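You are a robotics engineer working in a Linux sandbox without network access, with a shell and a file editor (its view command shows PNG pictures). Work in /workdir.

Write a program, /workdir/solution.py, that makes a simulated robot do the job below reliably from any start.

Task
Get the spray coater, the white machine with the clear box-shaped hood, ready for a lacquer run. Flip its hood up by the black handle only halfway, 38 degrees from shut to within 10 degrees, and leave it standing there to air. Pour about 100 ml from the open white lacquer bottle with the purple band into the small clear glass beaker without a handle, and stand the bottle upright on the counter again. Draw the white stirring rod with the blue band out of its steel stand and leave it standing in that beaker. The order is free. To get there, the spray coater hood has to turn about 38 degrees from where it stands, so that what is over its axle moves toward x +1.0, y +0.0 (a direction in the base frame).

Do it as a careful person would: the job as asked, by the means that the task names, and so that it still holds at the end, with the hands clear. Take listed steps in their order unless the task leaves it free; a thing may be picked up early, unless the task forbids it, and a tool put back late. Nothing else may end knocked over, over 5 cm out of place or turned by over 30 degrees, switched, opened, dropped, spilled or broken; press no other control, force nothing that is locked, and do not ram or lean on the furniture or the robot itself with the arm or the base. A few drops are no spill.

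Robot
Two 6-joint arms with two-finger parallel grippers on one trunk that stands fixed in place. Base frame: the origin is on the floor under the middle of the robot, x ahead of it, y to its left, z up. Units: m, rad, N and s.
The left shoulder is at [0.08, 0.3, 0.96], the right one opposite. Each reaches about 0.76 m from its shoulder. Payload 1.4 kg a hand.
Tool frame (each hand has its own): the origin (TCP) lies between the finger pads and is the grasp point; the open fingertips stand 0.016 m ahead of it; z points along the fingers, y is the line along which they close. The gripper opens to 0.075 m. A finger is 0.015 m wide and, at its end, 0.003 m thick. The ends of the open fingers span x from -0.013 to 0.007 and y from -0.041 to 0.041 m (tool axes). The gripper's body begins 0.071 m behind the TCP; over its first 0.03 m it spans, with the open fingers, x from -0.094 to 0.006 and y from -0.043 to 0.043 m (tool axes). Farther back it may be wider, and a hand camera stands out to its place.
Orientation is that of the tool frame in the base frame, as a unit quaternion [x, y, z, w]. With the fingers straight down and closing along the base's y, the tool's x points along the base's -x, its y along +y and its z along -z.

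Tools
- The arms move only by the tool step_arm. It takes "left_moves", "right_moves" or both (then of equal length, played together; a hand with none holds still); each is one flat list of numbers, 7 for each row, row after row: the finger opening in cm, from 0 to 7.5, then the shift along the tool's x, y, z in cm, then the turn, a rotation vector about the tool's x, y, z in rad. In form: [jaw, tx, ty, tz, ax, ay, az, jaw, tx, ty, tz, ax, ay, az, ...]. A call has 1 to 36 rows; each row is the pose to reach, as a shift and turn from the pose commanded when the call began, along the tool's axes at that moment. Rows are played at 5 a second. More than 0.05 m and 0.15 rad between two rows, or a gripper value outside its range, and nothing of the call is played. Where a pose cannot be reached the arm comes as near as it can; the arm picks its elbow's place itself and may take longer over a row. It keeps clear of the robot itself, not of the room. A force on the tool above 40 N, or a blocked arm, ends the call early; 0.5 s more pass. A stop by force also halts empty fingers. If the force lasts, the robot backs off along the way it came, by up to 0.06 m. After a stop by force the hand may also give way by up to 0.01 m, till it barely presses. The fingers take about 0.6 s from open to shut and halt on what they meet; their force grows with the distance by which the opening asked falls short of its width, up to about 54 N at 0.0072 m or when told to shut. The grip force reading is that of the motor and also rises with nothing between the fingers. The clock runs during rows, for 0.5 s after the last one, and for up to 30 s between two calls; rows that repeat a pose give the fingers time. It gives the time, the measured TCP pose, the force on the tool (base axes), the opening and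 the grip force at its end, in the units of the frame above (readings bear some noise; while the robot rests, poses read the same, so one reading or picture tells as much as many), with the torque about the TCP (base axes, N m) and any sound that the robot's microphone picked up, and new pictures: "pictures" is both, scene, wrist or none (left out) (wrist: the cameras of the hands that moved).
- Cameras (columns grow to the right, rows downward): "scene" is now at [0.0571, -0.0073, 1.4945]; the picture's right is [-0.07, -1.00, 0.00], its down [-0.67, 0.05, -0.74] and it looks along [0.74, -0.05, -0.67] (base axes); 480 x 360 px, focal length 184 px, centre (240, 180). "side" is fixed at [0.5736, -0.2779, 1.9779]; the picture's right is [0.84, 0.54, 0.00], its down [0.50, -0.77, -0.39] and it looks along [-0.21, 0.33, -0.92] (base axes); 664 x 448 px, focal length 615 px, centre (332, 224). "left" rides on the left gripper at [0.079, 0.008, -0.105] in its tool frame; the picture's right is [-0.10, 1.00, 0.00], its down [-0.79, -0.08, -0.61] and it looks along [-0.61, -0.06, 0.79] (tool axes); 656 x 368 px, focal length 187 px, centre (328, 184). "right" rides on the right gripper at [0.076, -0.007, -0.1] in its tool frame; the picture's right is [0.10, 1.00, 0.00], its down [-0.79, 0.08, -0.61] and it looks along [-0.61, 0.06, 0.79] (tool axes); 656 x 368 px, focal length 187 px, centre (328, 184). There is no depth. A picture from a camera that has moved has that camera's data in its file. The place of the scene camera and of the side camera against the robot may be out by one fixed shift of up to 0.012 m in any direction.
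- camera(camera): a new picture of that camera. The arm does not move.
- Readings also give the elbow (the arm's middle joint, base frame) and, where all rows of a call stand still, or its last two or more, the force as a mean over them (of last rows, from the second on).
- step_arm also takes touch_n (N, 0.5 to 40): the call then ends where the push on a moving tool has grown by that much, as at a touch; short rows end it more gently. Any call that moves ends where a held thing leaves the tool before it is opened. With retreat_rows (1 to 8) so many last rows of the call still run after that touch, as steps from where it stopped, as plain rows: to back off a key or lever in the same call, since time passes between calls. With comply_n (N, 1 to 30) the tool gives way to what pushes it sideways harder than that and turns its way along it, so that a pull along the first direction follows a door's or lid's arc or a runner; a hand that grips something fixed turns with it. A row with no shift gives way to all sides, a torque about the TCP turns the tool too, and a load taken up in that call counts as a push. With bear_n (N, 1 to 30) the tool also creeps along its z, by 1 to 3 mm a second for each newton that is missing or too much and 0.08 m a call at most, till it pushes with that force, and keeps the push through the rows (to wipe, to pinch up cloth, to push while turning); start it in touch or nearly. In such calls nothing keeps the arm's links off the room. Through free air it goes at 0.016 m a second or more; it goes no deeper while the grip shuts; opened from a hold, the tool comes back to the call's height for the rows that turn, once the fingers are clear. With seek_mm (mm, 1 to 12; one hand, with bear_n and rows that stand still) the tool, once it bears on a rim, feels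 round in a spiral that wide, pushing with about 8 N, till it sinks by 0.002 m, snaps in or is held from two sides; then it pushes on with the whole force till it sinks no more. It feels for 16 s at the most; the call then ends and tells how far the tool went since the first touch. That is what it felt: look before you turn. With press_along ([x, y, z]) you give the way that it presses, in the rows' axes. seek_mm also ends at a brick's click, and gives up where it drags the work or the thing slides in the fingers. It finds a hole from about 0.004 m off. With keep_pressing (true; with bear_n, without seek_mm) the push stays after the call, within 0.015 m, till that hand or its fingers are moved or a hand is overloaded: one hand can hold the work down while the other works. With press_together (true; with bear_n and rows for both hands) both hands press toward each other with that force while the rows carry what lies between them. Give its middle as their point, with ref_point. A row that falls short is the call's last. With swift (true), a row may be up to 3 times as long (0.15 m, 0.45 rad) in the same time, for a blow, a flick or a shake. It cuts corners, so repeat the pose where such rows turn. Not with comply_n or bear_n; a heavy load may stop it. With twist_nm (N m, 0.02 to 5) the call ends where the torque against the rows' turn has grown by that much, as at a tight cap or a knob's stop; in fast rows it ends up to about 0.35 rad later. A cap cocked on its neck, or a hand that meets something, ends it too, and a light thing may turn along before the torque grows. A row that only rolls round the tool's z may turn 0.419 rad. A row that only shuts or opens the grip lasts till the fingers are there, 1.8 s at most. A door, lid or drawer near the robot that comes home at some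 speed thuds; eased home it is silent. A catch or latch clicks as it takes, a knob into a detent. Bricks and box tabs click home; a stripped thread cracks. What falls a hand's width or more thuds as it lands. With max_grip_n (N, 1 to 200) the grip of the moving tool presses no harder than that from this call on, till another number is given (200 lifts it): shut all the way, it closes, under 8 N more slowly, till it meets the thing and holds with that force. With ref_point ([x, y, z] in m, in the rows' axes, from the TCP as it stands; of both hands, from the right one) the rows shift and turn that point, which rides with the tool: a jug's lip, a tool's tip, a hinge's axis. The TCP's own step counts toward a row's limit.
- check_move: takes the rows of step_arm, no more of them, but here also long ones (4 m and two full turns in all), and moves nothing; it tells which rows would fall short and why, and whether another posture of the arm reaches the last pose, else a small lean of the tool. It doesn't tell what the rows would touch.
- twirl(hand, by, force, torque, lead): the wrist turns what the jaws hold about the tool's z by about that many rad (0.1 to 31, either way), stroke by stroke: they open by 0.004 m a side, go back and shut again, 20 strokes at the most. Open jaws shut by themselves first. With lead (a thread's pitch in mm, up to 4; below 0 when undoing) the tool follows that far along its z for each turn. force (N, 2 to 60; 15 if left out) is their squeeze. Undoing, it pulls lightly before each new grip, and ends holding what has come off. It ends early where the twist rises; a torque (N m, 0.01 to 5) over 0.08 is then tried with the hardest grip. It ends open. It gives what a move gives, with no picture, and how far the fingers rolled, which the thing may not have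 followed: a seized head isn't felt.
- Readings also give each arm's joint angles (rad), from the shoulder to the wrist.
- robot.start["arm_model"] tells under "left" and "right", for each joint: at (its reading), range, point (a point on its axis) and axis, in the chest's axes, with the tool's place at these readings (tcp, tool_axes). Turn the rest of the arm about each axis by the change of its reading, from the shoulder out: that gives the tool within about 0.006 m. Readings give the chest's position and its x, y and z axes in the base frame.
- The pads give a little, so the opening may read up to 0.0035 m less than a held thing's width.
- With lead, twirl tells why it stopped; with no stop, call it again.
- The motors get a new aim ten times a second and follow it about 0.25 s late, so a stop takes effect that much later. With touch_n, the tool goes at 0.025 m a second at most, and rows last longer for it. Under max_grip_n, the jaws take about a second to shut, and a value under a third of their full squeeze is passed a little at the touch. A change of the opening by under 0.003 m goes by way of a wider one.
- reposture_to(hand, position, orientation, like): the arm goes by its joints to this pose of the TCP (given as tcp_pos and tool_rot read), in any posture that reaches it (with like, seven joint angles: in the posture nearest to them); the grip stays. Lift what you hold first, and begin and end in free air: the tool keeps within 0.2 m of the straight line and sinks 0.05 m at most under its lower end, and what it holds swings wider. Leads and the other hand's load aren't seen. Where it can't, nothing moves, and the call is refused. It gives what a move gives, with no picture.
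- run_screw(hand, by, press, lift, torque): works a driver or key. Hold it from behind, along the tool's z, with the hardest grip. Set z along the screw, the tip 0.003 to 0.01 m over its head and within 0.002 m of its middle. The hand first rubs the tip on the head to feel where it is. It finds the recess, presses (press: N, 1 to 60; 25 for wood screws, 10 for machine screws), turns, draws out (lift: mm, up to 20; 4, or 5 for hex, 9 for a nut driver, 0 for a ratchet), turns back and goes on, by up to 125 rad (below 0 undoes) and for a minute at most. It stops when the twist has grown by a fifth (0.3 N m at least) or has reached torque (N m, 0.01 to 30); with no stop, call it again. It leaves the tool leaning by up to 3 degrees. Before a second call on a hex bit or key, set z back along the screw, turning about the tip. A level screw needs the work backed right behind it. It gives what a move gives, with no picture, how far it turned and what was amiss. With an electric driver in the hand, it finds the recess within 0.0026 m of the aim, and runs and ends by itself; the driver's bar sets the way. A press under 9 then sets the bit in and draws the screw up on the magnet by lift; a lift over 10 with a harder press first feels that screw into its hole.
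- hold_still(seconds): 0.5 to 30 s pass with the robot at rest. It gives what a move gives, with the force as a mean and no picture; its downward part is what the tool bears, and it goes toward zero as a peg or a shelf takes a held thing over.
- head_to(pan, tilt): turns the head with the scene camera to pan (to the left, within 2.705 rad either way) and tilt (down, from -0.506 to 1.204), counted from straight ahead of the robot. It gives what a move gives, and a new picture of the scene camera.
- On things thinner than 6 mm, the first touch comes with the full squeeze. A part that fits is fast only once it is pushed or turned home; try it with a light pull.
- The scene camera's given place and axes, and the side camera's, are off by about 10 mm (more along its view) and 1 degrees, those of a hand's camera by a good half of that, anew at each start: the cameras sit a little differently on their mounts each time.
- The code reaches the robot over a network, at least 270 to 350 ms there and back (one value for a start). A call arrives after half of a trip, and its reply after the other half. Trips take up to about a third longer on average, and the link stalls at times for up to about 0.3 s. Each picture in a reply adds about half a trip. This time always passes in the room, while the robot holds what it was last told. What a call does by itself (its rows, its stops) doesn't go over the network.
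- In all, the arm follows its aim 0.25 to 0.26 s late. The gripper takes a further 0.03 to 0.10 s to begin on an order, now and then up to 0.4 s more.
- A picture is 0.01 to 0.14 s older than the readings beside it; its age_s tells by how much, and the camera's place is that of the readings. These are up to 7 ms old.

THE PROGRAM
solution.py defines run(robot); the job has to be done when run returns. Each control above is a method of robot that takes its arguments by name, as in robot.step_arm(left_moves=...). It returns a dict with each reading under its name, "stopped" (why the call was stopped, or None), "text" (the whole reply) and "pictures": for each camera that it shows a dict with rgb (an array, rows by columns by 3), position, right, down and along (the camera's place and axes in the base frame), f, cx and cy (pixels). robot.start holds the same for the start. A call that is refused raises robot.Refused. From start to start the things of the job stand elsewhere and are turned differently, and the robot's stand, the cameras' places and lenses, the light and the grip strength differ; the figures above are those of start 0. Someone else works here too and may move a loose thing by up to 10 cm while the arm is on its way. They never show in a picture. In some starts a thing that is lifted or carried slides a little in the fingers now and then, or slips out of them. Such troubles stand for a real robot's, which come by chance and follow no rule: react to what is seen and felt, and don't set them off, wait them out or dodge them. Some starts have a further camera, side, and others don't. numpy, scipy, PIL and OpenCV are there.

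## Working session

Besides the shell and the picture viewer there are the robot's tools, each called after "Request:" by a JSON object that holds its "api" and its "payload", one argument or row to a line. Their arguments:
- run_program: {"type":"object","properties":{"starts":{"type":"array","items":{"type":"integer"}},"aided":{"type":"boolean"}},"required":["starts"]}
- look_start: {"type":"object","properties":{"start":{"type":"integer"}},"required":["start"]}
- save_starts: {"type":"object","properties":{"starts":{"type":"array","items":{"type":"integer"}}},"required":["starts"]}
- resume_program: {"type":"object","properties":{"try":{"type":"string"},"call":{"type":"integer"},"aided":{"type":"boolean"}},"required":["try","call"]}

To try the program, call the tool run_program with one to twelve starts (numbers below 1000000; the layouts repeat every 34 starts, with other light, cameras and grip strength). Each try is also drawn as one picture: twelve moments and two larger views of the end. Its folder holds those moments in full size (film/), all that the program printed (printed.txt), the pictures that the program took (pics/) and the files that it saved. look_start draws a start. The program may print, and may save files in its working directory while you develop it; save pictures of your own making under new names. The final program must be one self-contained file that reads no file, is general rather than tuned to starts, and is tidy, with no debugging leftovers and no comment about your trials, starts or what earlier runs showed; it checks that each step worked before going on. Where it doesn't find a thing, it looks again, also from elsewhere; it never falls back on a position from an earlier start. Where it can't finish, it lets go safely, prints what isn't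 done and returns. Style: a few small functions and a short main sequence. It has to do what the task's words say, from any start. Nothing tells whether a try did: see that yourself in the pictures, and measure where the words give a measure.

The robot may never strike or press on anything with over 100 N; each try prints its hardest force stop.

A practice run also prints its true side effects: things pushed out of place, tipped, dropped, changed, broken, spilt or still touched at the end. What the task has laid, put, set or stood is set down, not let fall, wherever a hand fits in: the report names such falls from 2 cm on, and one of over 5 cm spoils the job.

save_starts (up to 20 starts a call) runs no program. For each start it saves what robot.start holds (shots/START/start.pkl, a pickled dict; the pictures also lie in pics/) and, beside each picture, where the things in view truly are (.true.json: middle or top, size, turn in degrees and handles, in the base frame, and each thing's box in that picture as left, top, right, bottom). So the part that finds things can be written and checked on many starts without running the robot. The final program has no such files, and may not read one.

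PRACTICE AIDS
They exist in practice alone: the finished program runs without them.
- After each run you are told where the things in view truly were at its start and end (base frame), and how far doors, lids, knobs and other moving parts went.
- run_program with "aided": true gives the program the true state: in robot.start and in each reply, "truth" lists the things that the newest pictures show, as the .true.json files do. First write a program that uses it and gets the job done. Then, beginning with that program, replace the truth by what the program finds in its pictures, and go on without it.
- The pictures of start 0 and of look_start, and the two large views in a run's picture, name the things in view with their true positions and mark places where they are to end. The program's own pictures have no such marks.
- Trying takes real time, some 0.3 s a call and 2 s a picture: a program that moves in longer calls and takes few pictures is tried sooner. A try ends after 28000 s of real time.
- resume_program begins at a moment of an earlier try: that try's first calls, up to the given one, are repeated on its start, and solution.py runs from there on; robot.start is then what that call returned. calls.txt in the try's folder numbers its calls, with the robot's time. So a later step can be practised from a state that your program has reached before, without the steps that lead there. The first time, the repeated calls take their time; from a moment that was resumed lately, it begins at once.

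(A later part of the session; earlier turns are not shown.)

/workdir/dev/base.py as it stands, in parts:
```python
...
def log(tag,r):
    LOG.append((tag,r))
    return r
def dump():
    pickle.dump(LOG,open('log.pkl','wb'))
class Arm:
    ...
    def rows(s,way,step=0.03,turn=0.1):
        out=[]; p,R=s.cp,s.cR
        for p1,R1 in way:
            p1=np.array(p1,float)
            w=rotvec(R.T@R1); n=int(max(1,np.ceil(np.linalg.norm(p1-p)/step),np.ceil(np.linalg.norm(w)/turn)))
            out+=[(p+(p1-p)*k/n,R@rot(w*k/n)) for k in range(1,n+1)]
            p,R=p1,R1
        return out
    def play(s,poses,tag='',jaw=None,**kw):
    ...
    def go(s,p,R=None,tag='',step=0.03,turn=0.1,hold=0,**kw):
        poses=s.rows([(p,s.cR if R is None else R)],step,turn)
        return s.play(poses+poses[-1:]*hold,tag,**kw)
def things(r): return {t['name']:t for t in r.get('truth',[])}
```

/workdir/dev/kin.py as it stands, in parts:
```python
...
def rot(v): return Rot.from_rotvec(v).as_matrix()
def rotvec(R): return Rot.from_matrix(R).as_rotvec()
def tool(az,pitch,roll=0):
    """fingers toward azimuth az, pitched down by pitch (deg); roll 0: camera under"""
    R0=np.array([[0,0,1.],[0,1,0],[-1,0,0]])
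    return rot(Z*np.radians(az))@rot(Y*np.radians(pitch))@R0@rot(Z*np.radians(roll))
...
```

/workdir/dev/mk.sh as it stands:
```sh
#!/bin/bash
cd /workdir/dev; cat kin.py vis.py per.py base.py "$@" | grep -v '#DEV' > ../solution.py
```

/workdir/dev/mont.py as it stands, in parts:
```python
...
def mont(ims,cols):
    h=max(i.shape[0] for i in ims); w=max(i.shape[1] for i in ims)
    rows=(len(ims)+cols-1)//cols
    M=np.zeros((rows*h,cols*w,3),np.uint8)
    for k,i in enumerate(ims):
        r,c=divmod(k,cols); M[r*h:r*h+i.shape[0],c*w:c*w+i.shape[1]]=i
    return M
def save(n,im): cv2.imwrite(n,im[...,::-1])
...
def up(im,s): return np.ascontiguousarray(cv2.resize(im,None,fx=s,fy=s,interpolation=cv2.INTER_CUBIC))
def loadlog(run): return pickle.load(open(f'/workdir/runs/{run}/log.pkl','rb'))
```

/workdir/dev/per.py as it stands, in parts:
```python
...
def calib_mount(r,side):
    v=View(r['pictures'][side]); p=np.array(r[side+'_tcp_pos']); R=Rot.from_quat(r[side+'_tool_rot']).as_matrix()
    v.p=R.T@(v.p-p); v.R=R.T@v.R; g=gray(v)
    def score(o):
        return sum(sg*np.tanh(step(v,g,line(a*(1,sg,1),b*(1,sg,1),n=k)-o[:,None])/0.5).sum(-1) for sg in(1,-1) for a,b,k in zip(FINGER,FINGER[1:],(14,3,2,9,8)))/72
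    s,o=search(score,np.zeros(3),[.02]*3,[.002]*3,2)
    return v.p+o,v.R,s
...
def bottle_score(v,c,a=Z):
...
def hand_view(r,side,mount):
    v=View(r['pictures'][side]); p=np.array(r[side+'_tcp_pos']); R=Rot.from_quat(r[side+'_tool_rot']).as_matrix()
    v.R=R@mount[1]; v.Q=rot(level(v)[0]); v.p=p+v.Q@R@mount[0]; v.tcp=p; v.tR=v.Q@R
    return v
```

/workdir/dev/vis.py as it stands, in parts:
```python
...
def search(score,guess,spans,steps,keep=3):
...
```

View /tmp/a.png

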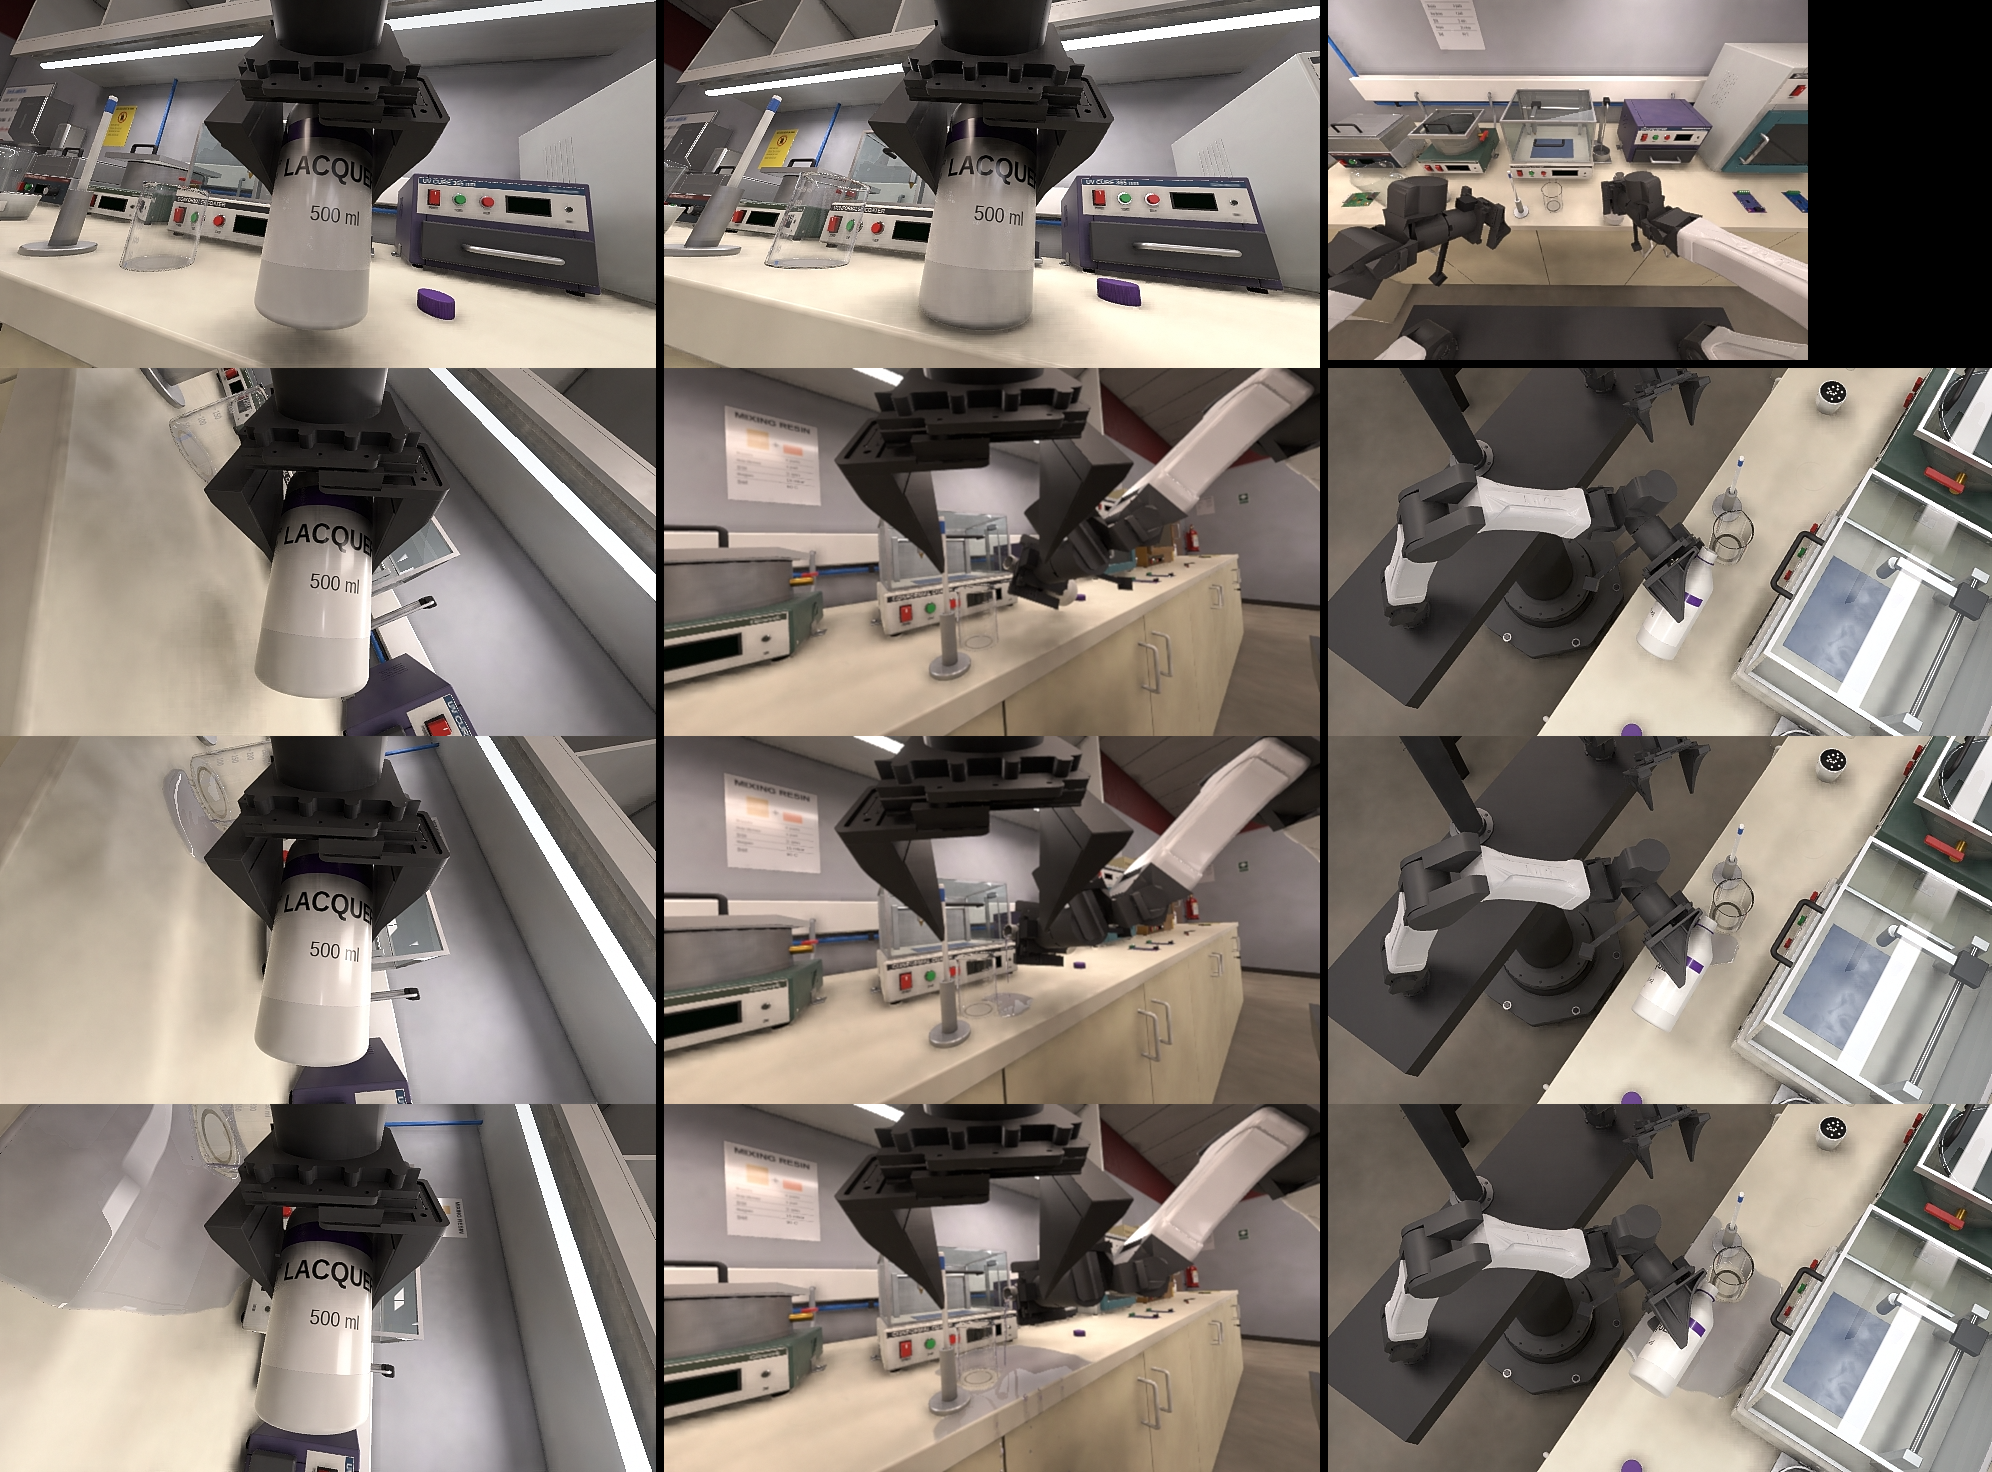

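```bash
cd /workdir/dev; cat >> base.py <<'E'
def hdir(az): return np.array([np.cos(np.radians(az)),np.sin(np.radians(az)),0])
def sgo(a,p,R,tag,**kw):
    """go, with the present droop taken out"""
    return a.go(p+a.cp-a.p,a.cR@a.R.T@R,tag,**kw)
E
cat > e3.py <<'E'
def run(robot):
    log('start',robot.start)
    T=things(robot.start)
    bot=np.r_[T['lacquer bottle']['centre'][:2],.9]; bk=np.r_[T['lab beaker']['centre'][:2],.9]
    L,R=Arm(robot,'left'),Arm(robot,'right')
    M={h:calib_mount(robot.start,h) for h in('left','right')}
    for a,sg in((L,1),(R,-1)):
        a.play(a.rows([((0.26,a.p[1],1.0),tool(0,85)),((0.25,sg*0.40,1.08),tool(0,45))]),'park',pictures='wrist')
    robot.head_to(pan=0,tilt=0.8)
    L.go((0.33,0.12,1.28),tool(-70,38),'shape',pictures='wrist')
    for ro in(0,90):
        R.go((0.45,-0.08,1.25),tool(20,0,ro),f'shape{ro}',pictures='both'); log(f'shape{ro}',robot.camera(camera='left')); log(f'shape{ro}',robot.camera(camera='side'))
    R.go((0.3,-0.25,1.15),tool(10,30),'back')
    L.go((0.33,0.2,1.15),tool(-40,40),'watch')
    L.go((0.345,0.165,1.03),tool(-40,40),'watch',pictures='wrist')
    az=10; u=hdir(az); G=tool(az,15); Q=np.eye(3); c=bot.copy(); H=0.085
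    R.go(c+0.12*Z-0.13*u,tool(az,30),'bot far',pictures='wrist')
    for back,dz in((0.09,0.01),(0.055,0),(0.04,0)):
        v=hand_view(R.r,'right',M['right']); s,c=search(lambda c:bottle_score(v,c),c,[.024,.024,.018],[.003]*3)
        print('bottle',s,c,'in tool',1000*v.tR.T@(c+H*Z-v.tcp),'Q',np.degrees(rotvec(v.Q)))
        if back==0.055: delta=bot-c
        tgt=c+(H+dz)*Z-back*u
        (sgo if back<.06 else Arm.go)(R,tgt,v.Q.T@G,'appr',step=0.01,pictures='wrist')
    sgo(R,c+H*Z+0.002*u,v.Q.T@G,'in',step=0.01,pictures='wrist')
    R.go(R.cp,tag='close',jaw=0,hold=2,pictures='wrist')
    p0,R0,cp0,cR0=R.p,R.R,R.cp,R.cR
    d=hdir(90); lip=R.R.T@v.Q.T@(c+0.188*Z+0.0135*d-R.p); Q=v.Q
    R.go(R.cp+0.07*Z,tag='lift',step=0.015,pictures='wrist')
    sgo(R,p0+0.05*Z,R0,'lift2',pictures='wrist')
    def pose(th):
        Rt=rot(np.cross(Z,d)*np.radians(th))@tool(0,15); K=[0,30,45,60,70,80]
        return bk-delta+np.interp(th,K,[-.1,-.06,-.035,-.015,-.012,-.012])*d+(0.095+np.interp(th,K,[.14,.12,.09,.06,.048,.045]))*Z-Rt@lip,Q.T@Rt
    for th in(0,30,45,60): sgo(R,*pose(th),f't{th}',step=0.015,pictures='both')
    for th in range(66,90,2):
        sgo(R,*pose(th),f't{th}',step=0.01,turn=0.04,hold=8,pictures='wrist')
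        log(f't{th}',robot.camera(camera='left'))
        if th in(70,80,88): log(f't{th}',robot.camera(camera='side'));log(f't{th}',robot.camera(camera='scene'))
        print(things(R.r).get('lacquer bottle'))
    for th in(60,45,30,0): sgo(R,*pose(th),f'b{th}',step=0.015)
    sgo(R,p0+0.05*Z,R0,'over'); sgo(R,p0+0.01*Z,R0,'over')
    R.go(cp0,cR0,'down',step=0.005,turn=.02,pictures='wrist')
    R.go(R.cp,tag='open',jaw=7.5,hold=2,pictures='wrist')
    R.go(R.cp-0.08*u,tag='out',step=0.01,pictures='both')
    log('end',robot.camera(camera='left'))
    print(things(R.r)['lab beaker'],things(R.r)['lacquer bottle'])
    dump()
E
./mk.sh e3.py
```

```text
(no output)
```

Request:
{"api": "run_program", "payload": {
  "starts": [0],
  "aided": true
}}

```text
start 0: the program ran to its end; ended at 118 s after 65 calls; force stops 0; side effects: none; picture: runs/005_start0/film.png
truly, at the start (base frame, m): spray coater hood middle [0.727, 0.07, 1.112], turned to -0.0 degrees (shut 0.0, open 75.0); lacquer bottle middle [0.433, -0.146, 0.994], turned -60.0 degrees; lab beaker middle [0.476, 0.059, 0.947], turned -90.0 degrees; wash counter top [0.5, -0.1, 0.9], turned -90.0 degrees; stirring rod middle [0.445, 0.174, 1.008], turned -180.0 degrees; stirring rod stand middle [0.445, 0.174, 0.937], turned -180.0 degrees; lid middle [0.52, -0.26, 0.908], turned -180.0 degrees; potting mould middle [0.5, 0.482, 0.925], turned -90.0 degrees; spray coater power switch middle [0.603, 0.202, 0.946], turned to -7.0 degrees (shut -7.0, open 7.0); spray coater start button middle [0.604, 0.154, 0.946], slid to -0.0 (shut 0.0, open 0.003); spray coater stop button middle [0.604, 0.104, 0.946], slid to -0.0 (shut 0.0, open 0.003); measuring jug middle [0.5, 0.642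, 0.972], turned -90.0 degrees; wash cupboard second door middle [0.41, 0.365, 0.493], turned to 0.0 degrees (shut 0.0, open 95.0); vacuum chamber pump switch middle [0.633, 0.552, 0.943], turned to -7.0 degrees (shut -7.0, open 7.0); wash cupboard third door middle [0.41, -0.125, 0.493], turned to 0.0 degrees (shut 0.0, open 95.0); vacuum chamber power switch middle [0.633, 0.596, 0.943], turned to -7.0 degrees (shut -7.0, open 7.0)
truly, at the end (base frame, m): spray coater hood middle [0.727, 0.07, 1.112], turned to -0.0 degrees (shut 0.0, open 75.0); lacquer bottle middle [0.432, -0.147, 0.994], turned -60.0 degrees; lab beaker middle [0.476, 0.06, 0.947], turned -91.0 degrees; wash counter top [0.5, -0.1, 0.9], turned -90.0 degrees; stirring rod middle [0.445, 0.174, 1.008], turned -180.0 degrees; stirring rod stand middle [0.445, 0.174, 0.937], turned -180.0 degrees; lid middle [0.52, -0.26, 0.908], turned -180.0 degrees; spray coater power switch middle [0.603, 0.202, 0.946], turned to -7.0 degrees (shut -7.0, open 7.0); potting mould middle [0.5, 0.482, 0.925], turned -90.0 degrees; spray coater start button middle [0.604, 0.154, 0.946], slid to -0.0 (shut 0.0, open 0.003); spray coater stop button middle [0.604, 0.104, 0.946], slid to -0.0 (shut 0.0, open 0.003); ultraviolet curing box power switch middle [0.713, -0.311, 1.048], turned to -7.0 degrees (shut -7.0, open 7.0); ultraviolet curing box start button middle [0.714, -0.358, 1.048], slid to -0.0 (shut 0.0, open 0.003); ultraviolet curing box stop button middle [0.714, -0.406, 1.048], slid to -0.0 (shut 0.0, open 0.003)
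truly, parts that move: spray coater hood turns from 0 (shut) to 75 (open) degrees: -0 at the start, -0 to -0 on the way, -0 at the end; spray coater power switch turns from -7 (shut) to 7 (open) degrees: -7 at the start, -7 to -7 on the way, -7 at the end; spray coater start button slides from 0 (shut) to 3 (open) mm: -0 at the start, -0 to -0 on the way, -0 at the end; spray coater stop button slides from 0 (shut) to 3 (open) mm: -0 at the start, -0 to -0 on the way, -0 at the end; wash cupboard second door turns from 0 (shut) to 95 (open) degrees: 0 at the start, 0 to 0 on the way, 0 at the end; vacuum chamber pump switch turns from -7 (shut) to 7 (open) degrees: -7 at the start, -7 to -7 on the way, -7 at the end; wash cupboard third door turns from 0 (shut) to 95 (open) degrees: 0 at the start, 0 to 0 on the way, 0 at the end; vacuum chamber power switch turns from -7 (shut) to 7 (open) degrees: -7 at the start, -7 to -7 on the way, -7 at the end
72, 0.188], 'yaw': -22.0, 'tilt': 82, 'foot_top_z': [0.989, 1.107]}
t84          r t=91.2 p=[ 0.4927 -0.055   1.0464] err=[  1.0705  -1.2397 -15.3847] rerr=[-1.2  2.   0.3] f=[ 0.  -0.5 -3.3] op=0.0694 gf=53.5 
{'name': 'lacquer bottle', 'centre': [0.484, -0.046, 1.051], 'size': [0.072, 0.072, 0.188], 'yaw': -16.0, 'tilt': 84, 'foot_top_z': [0.996, 1.107]}
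t86          r t=94.6 p=[ 0.4921 -0.0549  1.0498] err=[  0.9341  -1.4536 -14.9889] rerr=[-1.1  1.9  0.2] f=[-1.1 -1.4 -2.7] op=0.0694 gf=53.5 
{'name': 'lacquer bottle', 'centre': [0.484, -0.046, 1.054], 'size': [0.072, 0.072, 0.188], 'yaw': -12.0, 'tilt': 86, 'foot_top_z': [1.002, 1.107]}
t88          r t=97.9 p=[ 0.4921 -0.0542  1.0538] err=[  0.7978  -1.2344 -14.217 ] rerr=[-1.2  1.9  0.3] f=[ 0.5 -0.5 -2.1] op=0.0694 gf=53.4 
{'name': 'lacquer bottle', 'centre': [0.484, -0.046, 1.058], 'size': [0.072, 0.072, 0.188], 'yaw': -6.0, 'tilt': 88, 'foot_top_z': [1.009, 1.108]}
b60          r t=101.7 p=[ 0.4901 -0.0467  1.0114] err=[ -1.3386   1.7904 -21.0682] rerr=[-1.9  2.2  0.6] f=[ 3.3  5.2 -2.6] op=0.0694 gf=53.1 
b45          r t=103.1 p=[ 0.4914 -0.0549  1.0244] err=[ -2.175    2.9096 -21.4531] rerr=[-1.9  2.5  0.8] f=[ 2.6  2.3 -2.5] op=0.0694 gf=53.2 
b30          r t=104.6 p=[ 0.4929 -0.0625  1.0376] err=[ -1.5114   2.1168 -19.5186] rerr=[-2.   2.4  0.5] f=[ 4.2  4.1 -2.8] op=0.0694 gf=53.8 
b0           r t=106.6 p=[ 0.4893 -0.055   1.0272] err=[ -4.4478  -1.063  -27.6126] rerr=[-3.5  4.   0.9] f=[ 7.2  6.2 -1.4] op=0.0694 gf=52.9 
over         r t=108.3 p=[ 0.4379 -0.1466  1.0343] err=[ -4.5478  -1.563  -26.7126] rerr=[-2.1  4.6  0.2] f=[ 5.1  4.  -1.4] op=0.0694 gf=53.3 
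over         r t=109.5 p=[ 0.435  -0.1486  0.9986] err=[ -7.5478  -4.063  -21.5126] rerr=[-1.9  4.4  0.2] f=[0.7 1.  1.6] op=0.0694 gf=53.5 
down         r t=111.8 p=[ 0.438  -0.1463  0.9835] err=[-3.5202 -0.9324 -4.23  ] rerr=[-0.6  1.3  0.1] f=[-1.6  0.1  1.7] op=0.0694 gf=53.4 
open         r t=113.7 p=[ 0.44   -0.1452  0.9883] err=[-1.5202  0.1676  0.57  ] rerr=[0.1 0.1 0.1] f=[-0.9 -0.1  0.8] op=0.0753 gf=0.0 
out          r t=116.6 p=[ 0.3644 -0.1578  0.9913] err=[1.6644 1.4595 3.57  ] rerr=[ 0.1 -0.8  0.4] f=[ 1.3 -1.8  0.7] op=0.0753 gf=0.0 
{'name': 'lab beaker', 'centre': [0.476, 0.06, 0.947], 'size': [0.075, 0.071, 0.095], 'yaw': -91.0, 'tilt': 0, 'foot_top_z': [0.9, 0.995]} {'name': 'lacquer bottle', 'centre': [0.432, -0.147, 0.994], 'size': [0.072, 0.072, 0.188], 'yaw': -60.0, 'tilt': 0, 'foot_top_z': [0.9, 1.088]}
```

```bash
cd /workdir/dev; cut -c1-190 ../runs/005_start0/printed.txt | sed -n 8,50p; python3 -c "
from mont import *
L=loadlog('005_start0')
ims=[]
def get(tag,k): return [r['pictures'][k]['rgb'] for t,r in L if t==tag and k in r['pictures']][-1]
for t in ['t60']+['t%d'%k for k in range(66,90,2)]+['end']:
    if t=='t60': continue
    im=up(get(t,'left')[::-1,::-1][130:310,250:410],2.4); cv2.putText(im,t,(4,14),0,0.5,(255,255,0),1); ims.append(im)
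ims.append(up(get('t88','scene')[130:220,180:260],4.8)); ims.append(up(get('t88','side')[200:320,330:437],3.6))
save('/tmp/a.png',mont(ims,5))
save('/tmp/b.png',mont([get('t80','left')[::-1,::-1],get('t80','right')[::-1,::-1],get('t80','side'),get('shape0','left')[::-1,::-1],get('shape90','left')[::-1,::-1],get('shape0','side'),get('shape90','side'),get('shape0','scene'),get('shape90','scene')],3))
"
```

```text
watch        l t=30.4 p=[0.3035 0.2425 0.9799] err=[-41.5  77.5 -50.1] rerr=[ 1.   1.3 17.7] f=[1.3 1.  1.8] op=0.075 gf=0.0 
bot far      r t=32.7 p=[ 0.3039 -0.1693  1.0233] err=[-1.075  -0.7257  3.3   ] rerr=[-0.  -0.1  0.2] f=[ 1.1 -1.2  2.7] op=0.075 gf=0.0 
bottle 0.7311598 [ 0.444  -0.1441  0.8985] in tool [-33.0116   1.3877 144.0993] Q [-2.1184 -1.7656  0.1596]
appr         r t=35.3 p=[ 0.3556 -0.1594  0.9964] err=[0.1927 0.3683 2.9   ] rerr=[ 0.3 -0.2 -0. ] f=[-1.3  1.4  4.2] op=0.075 gf=0.2 
bottle 0.6354018 [ 0.4493 -0.1437  0.9036] in tool [-17.2168   0.2032  93.7721] Q [-2.1157 -1.4217 -0.4771]
appr         r t=37.7 p=[ 0.3909 -0.1549  0.9795] err=[-4.0629 -1.231  -6.17  ] rerr=[-0.2  0.8 -0.3] f=[-3.3 -0.8  0.3] op=0.075 gf=0.1 
bottle 0.50064796 [ 0.4358 -0.1467  0.8987] in tool [-16.4796   0.5452  42.745 ] Q [-2.1612 -1.6058 -0.5815]
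appr         r t=39.2 p=[ 0.3967 -0.1535  0.9858] err=[-3.7606 -1.0351 -4.05  ] rerr=[-0.2  0.6 -0.3] f=[-4.2 -0.6 -0.5] op=0.075 gf=0.0 
in           r t=41.3 p=[ 0.4378 -0.146   0.9834] err=[-3.7202 -0.6324 -4.33  ] rerr=[-0.4  0.5 -0.3] f=[-3.4 -1.2 -0.4] op=0.075 gf=0.1 
close        r t=43.1 p=[ 0.438  -0.1461  0.9834] err=[-3.5202 -0.7324 -4.33  ] rerr=[-0.2  0.6 -0.2] f=[-2.4 -2.  -0.1] op=0.0694 gf=54.1 
lift         r t=45.1 p=[ 0.43   -0.1496  1.0156] err=[-11.5202  -4.2324 -42.13  ] rerr=[-3.4  7.1  0.4] f=[ 2.7  1.  -7.1] op=0.0694 gf=53.7 
lift2        r t=46.5 p=[ 0.4402 -0.1449  1.0334] err=[ -9.3202  -3.0324 -42.13  ] rerr=[-3.8  7.7  0.2] f=[ 1.4  1.2 -4.6] op=0.0694 gf=54.5 
t0           r t=49.3 p=[ 0.4932 -0.0552  1.0382] err=[ -8.3566  -6.4121 -39.224 ] rerr=[-4.7  5.8  1. ] f=[-3.5 -3.1 -8.2] op=0.0694 gf=54.4 
t30          r t=51.7 p=[ 0.4958 -0.0575  1.0446] err=[ -4.7929  -2.205  -30.2895] rerr=[-2.7  4.6  1.2] f=[-4.4 -5.  -6.3] op=0.0694 gf=53.6 
t45          r t=53.6 p=[ 0.4946 -0.0543  1.032 ] err=[ -2.4293  -0.4858 -23.0745] rerr=[-2.   3.6  1.2] f=[-3.2 -5.2 -4.1] op=0.0694 gf=54.2 
t60          r t=55.4 p=[ 0.4937 -0.0498  1.02  ] err=[ -0.9657  -0.561  -21.3257] rerr=[-1.7  3.4  1.4] f=[-1.8 -2.4 -2.1] op=0.0694 gf=54.4 
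t66          r t=58.8 p=[ 0.4929 -0.0511  1.0238] err=[ -0.3021  -0.0476 -18.8298] rerr=[-1.3  2.9  1.1] f=[-1.3 -1.4 -2.6] op=0.0694 gf=53.8 
{'name': 'lacquer bottle', 'centre': [0.485, -0.043, 1.031], 'size': [0.072, 0.072, 0.188], 'yaw': -49.0, 'tilt': 66, 'foot_top_z': [0.95, 1.112]}
t68          r t=62.3 p=[ 0.4932 -0.0509  1.0247] err=[  0.6615   1.0545 -16.5305] rerr=[-1.1  2.5  1. ] f=[-1.1  1.1 -2.3] op=0.0694 gf=53.7 
{'name': 'lacquer bottle', 'centre': [0.485, -0.043, 1.032], 'size': [0.072, 0.072, 0.188], 'yaw': -47.0, 'tilt': 68, 'foot_top_z': [0.954, 1.11]}
t70          r t=65.7 p=[ 0.4913 -0.0525  1.0225] err=[ -0.2748   0.8224 -17.5601] rerr=[-1.3  2.7  1. ] f=[ 0.4 -0.2 -2.8] op=0.0694 gf=53.9 
{'name': 'lacquer bottle', 'centre': [0.484, -0.045, 1.029], 'size': [0.072, 0.072, 0.188], 'yaw': -42.0, 'tilt': 70, 'foot_top_z': [0.954, 1.105]}
t72          r t=70.1 p=[ 0.4929 -0.0526  1.0266] err=[  0.3888   1.2326 -17.4466] rerr=[-1.3  2.4  1.1] f=[ 0.1  0.3 -2.6] op=0.0694 gf=54.6 
{'name': 'lacquer bottle', 'centre': [0.485, -0.044, 1.033], 'size': [0.072, 0.072, 0.188], 'yaw': -40.0, 'tilt': 72, 'foot_top_z': [0.96, 1.106]}
t74          r t=73.4 p=[ 0.492  -0.0546  1.0273] err=[  0.1524   0.2605 -19.6138] rerr=[-1.2  2.8  1.1] f=[-0.1 -0.3 -3.4] op=0.0694 gf=54.3 
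{'name': 'lacquer bottle', 'centre': [0.484, -0.046, 1.034], 'size': [0.072, 0.072, 0.188], 'yaw': -37.0, 'tilt': 74, 'foot_top_z': [0.963, 1.104]}
t76          r t=76.8 p=[ 0.4922 -0.0542  1.0346] err=[  0.116    0.1807 -17.4811] rerr=[-1.5  2.7  1. ] f=[-0.4 -0.9 -3.2] op=0.0694 gf=54.5 
{'name': 'lacquer bottle', 'centre': [0.484, -0.046, 1.041], 'size': [0.072, 0.072, 0.188], 'yaw': -33.0, 'tilt': 76, 'foot_top_z': [0.973, 1.108]}
t78          r t=80.2 p=[ 0.4926 -0.0547  1.0355] err=[  0.4796  -0.0327 -17.4635] rerr=[-1.2  2.6  0.9] f=[ 0.3 -1.5 -2.6] op=0.0694 gf=53.9 
{'name': 'lacquer bottle', 'centre': [0.484, -0.046, 1.041], 'size': [0.072, 0.072, 0.188], 'yaw': -30.0, 'tilt': 78, 'foot_top_z': [0.976, 1.106]}
t80          r t=83.5 p=[ 0.4921 -0.0554  1.0393] err=[  0.3433  -0.706  -16.6715] rerr=[-1.4  2.5  0.5] f=[-0.4 -0.7 -3. ] op=0.0694 gf=53.9 
{'name': 'lacquer bottle', 'centre': [0.484, -0.047, 1.045], 'size': [0.072, 0.072, 0.188], 'yaw': -26.0, 'tilt': 80, 'foot_top_z': [0.983, 1.106]}
t82          r t=87.9 p=[ 0.4925 -0.0552  1.0428] err=[  0.6069  -1.0661 -16.0113] rerr=[-1.1  2.1  0.3] f=[-1.3  0.  -2.3] op=0.0694 gf=54.0 
{'name': 'lacquer bottle', 'centre': [0.484, -0.047, 1.048], 'size': [0.072, 0.072, 0.188], 'yaw': -22.0, 'tilt': 82, 'foot_top_z': [0.989, 1.107]}
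t84          r t=91.2 p=[ 0.4927 -0.055   1.0464] err=[  1.0705  -1.2397 -15.3847] rerr=[-1.2  2.   0.3] f=[ 0.  -0.5 -3.3] op=0.0694 gf=53.5 
{'name': 'lacquer bottle', 'centre': [0.484, -0.046, 1.051], 'size': [0.072, 0.072, 0.188], 'yaw': -16.0, 'tilt': 84, 'foot_top_z': [0.996, 1.107]}
t86          r t=94.6 p=[ 0.4921 -0.0549  1.0498] err=[  0.9341  -1.4536 -14.9889] rerr=[-1.1  1.9  0.2] f=[-1.1 -1.4 -2.7] op=0.0694 gf=53.5 
{'name': 'lacquer bottle', 'centre': [0.484, -0.046, 1.054], 'size': [0.072, 0.072, 0.188], 'yaw': -12.0, 'tilt': 86, 'foot_top_z': [1.002, 1.107]}
t88          r t=97.9 p=[ 0.4921 -0.0542  1.0538] err=[  0.7978  -1.2344 -14.217 ] rerr=[-1.2  1.9  0.3] f=[ 0.5 -0.5 -2.1] op=0.0694 gf=53.4 
{'name': 'lacquer bottle', 'centre': [0.484, -0.046, 1.058], 'size': [0.072, 0.072, 0.188], 'yaw': -6.0, 'tilt': 88, 'foot_top_z': [1.009, 1.108]}
b60          r t=101.7 p=[ 0.4901 -0.0467  1.0114] err=[ -1.3386   1.7904 -21.0682] rerr=[-1.9  2.2  0.6] f=[ 3.3  5.2 -2.6] op=0.0694 gf=53.1 
b45          r t=103.1 p=[ 0.4914 -0.0549  1.0244] err=[ -2.175    2.9096 -21.4531] rerr=[-1.9  2.5  0.8] f=[ 2.6  2.3 -2.5] op=0.0694 gf=53.2 
b30          r t=104.6 p=[ 0.4929 -0.0625  1.0376] err=[ -1.5114   2.1168 -19.5186] rerr=[-2.   2.4  0.5] f=[ 4.2  4.1 -2.8] op=0.0694 gf=53.8 
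```

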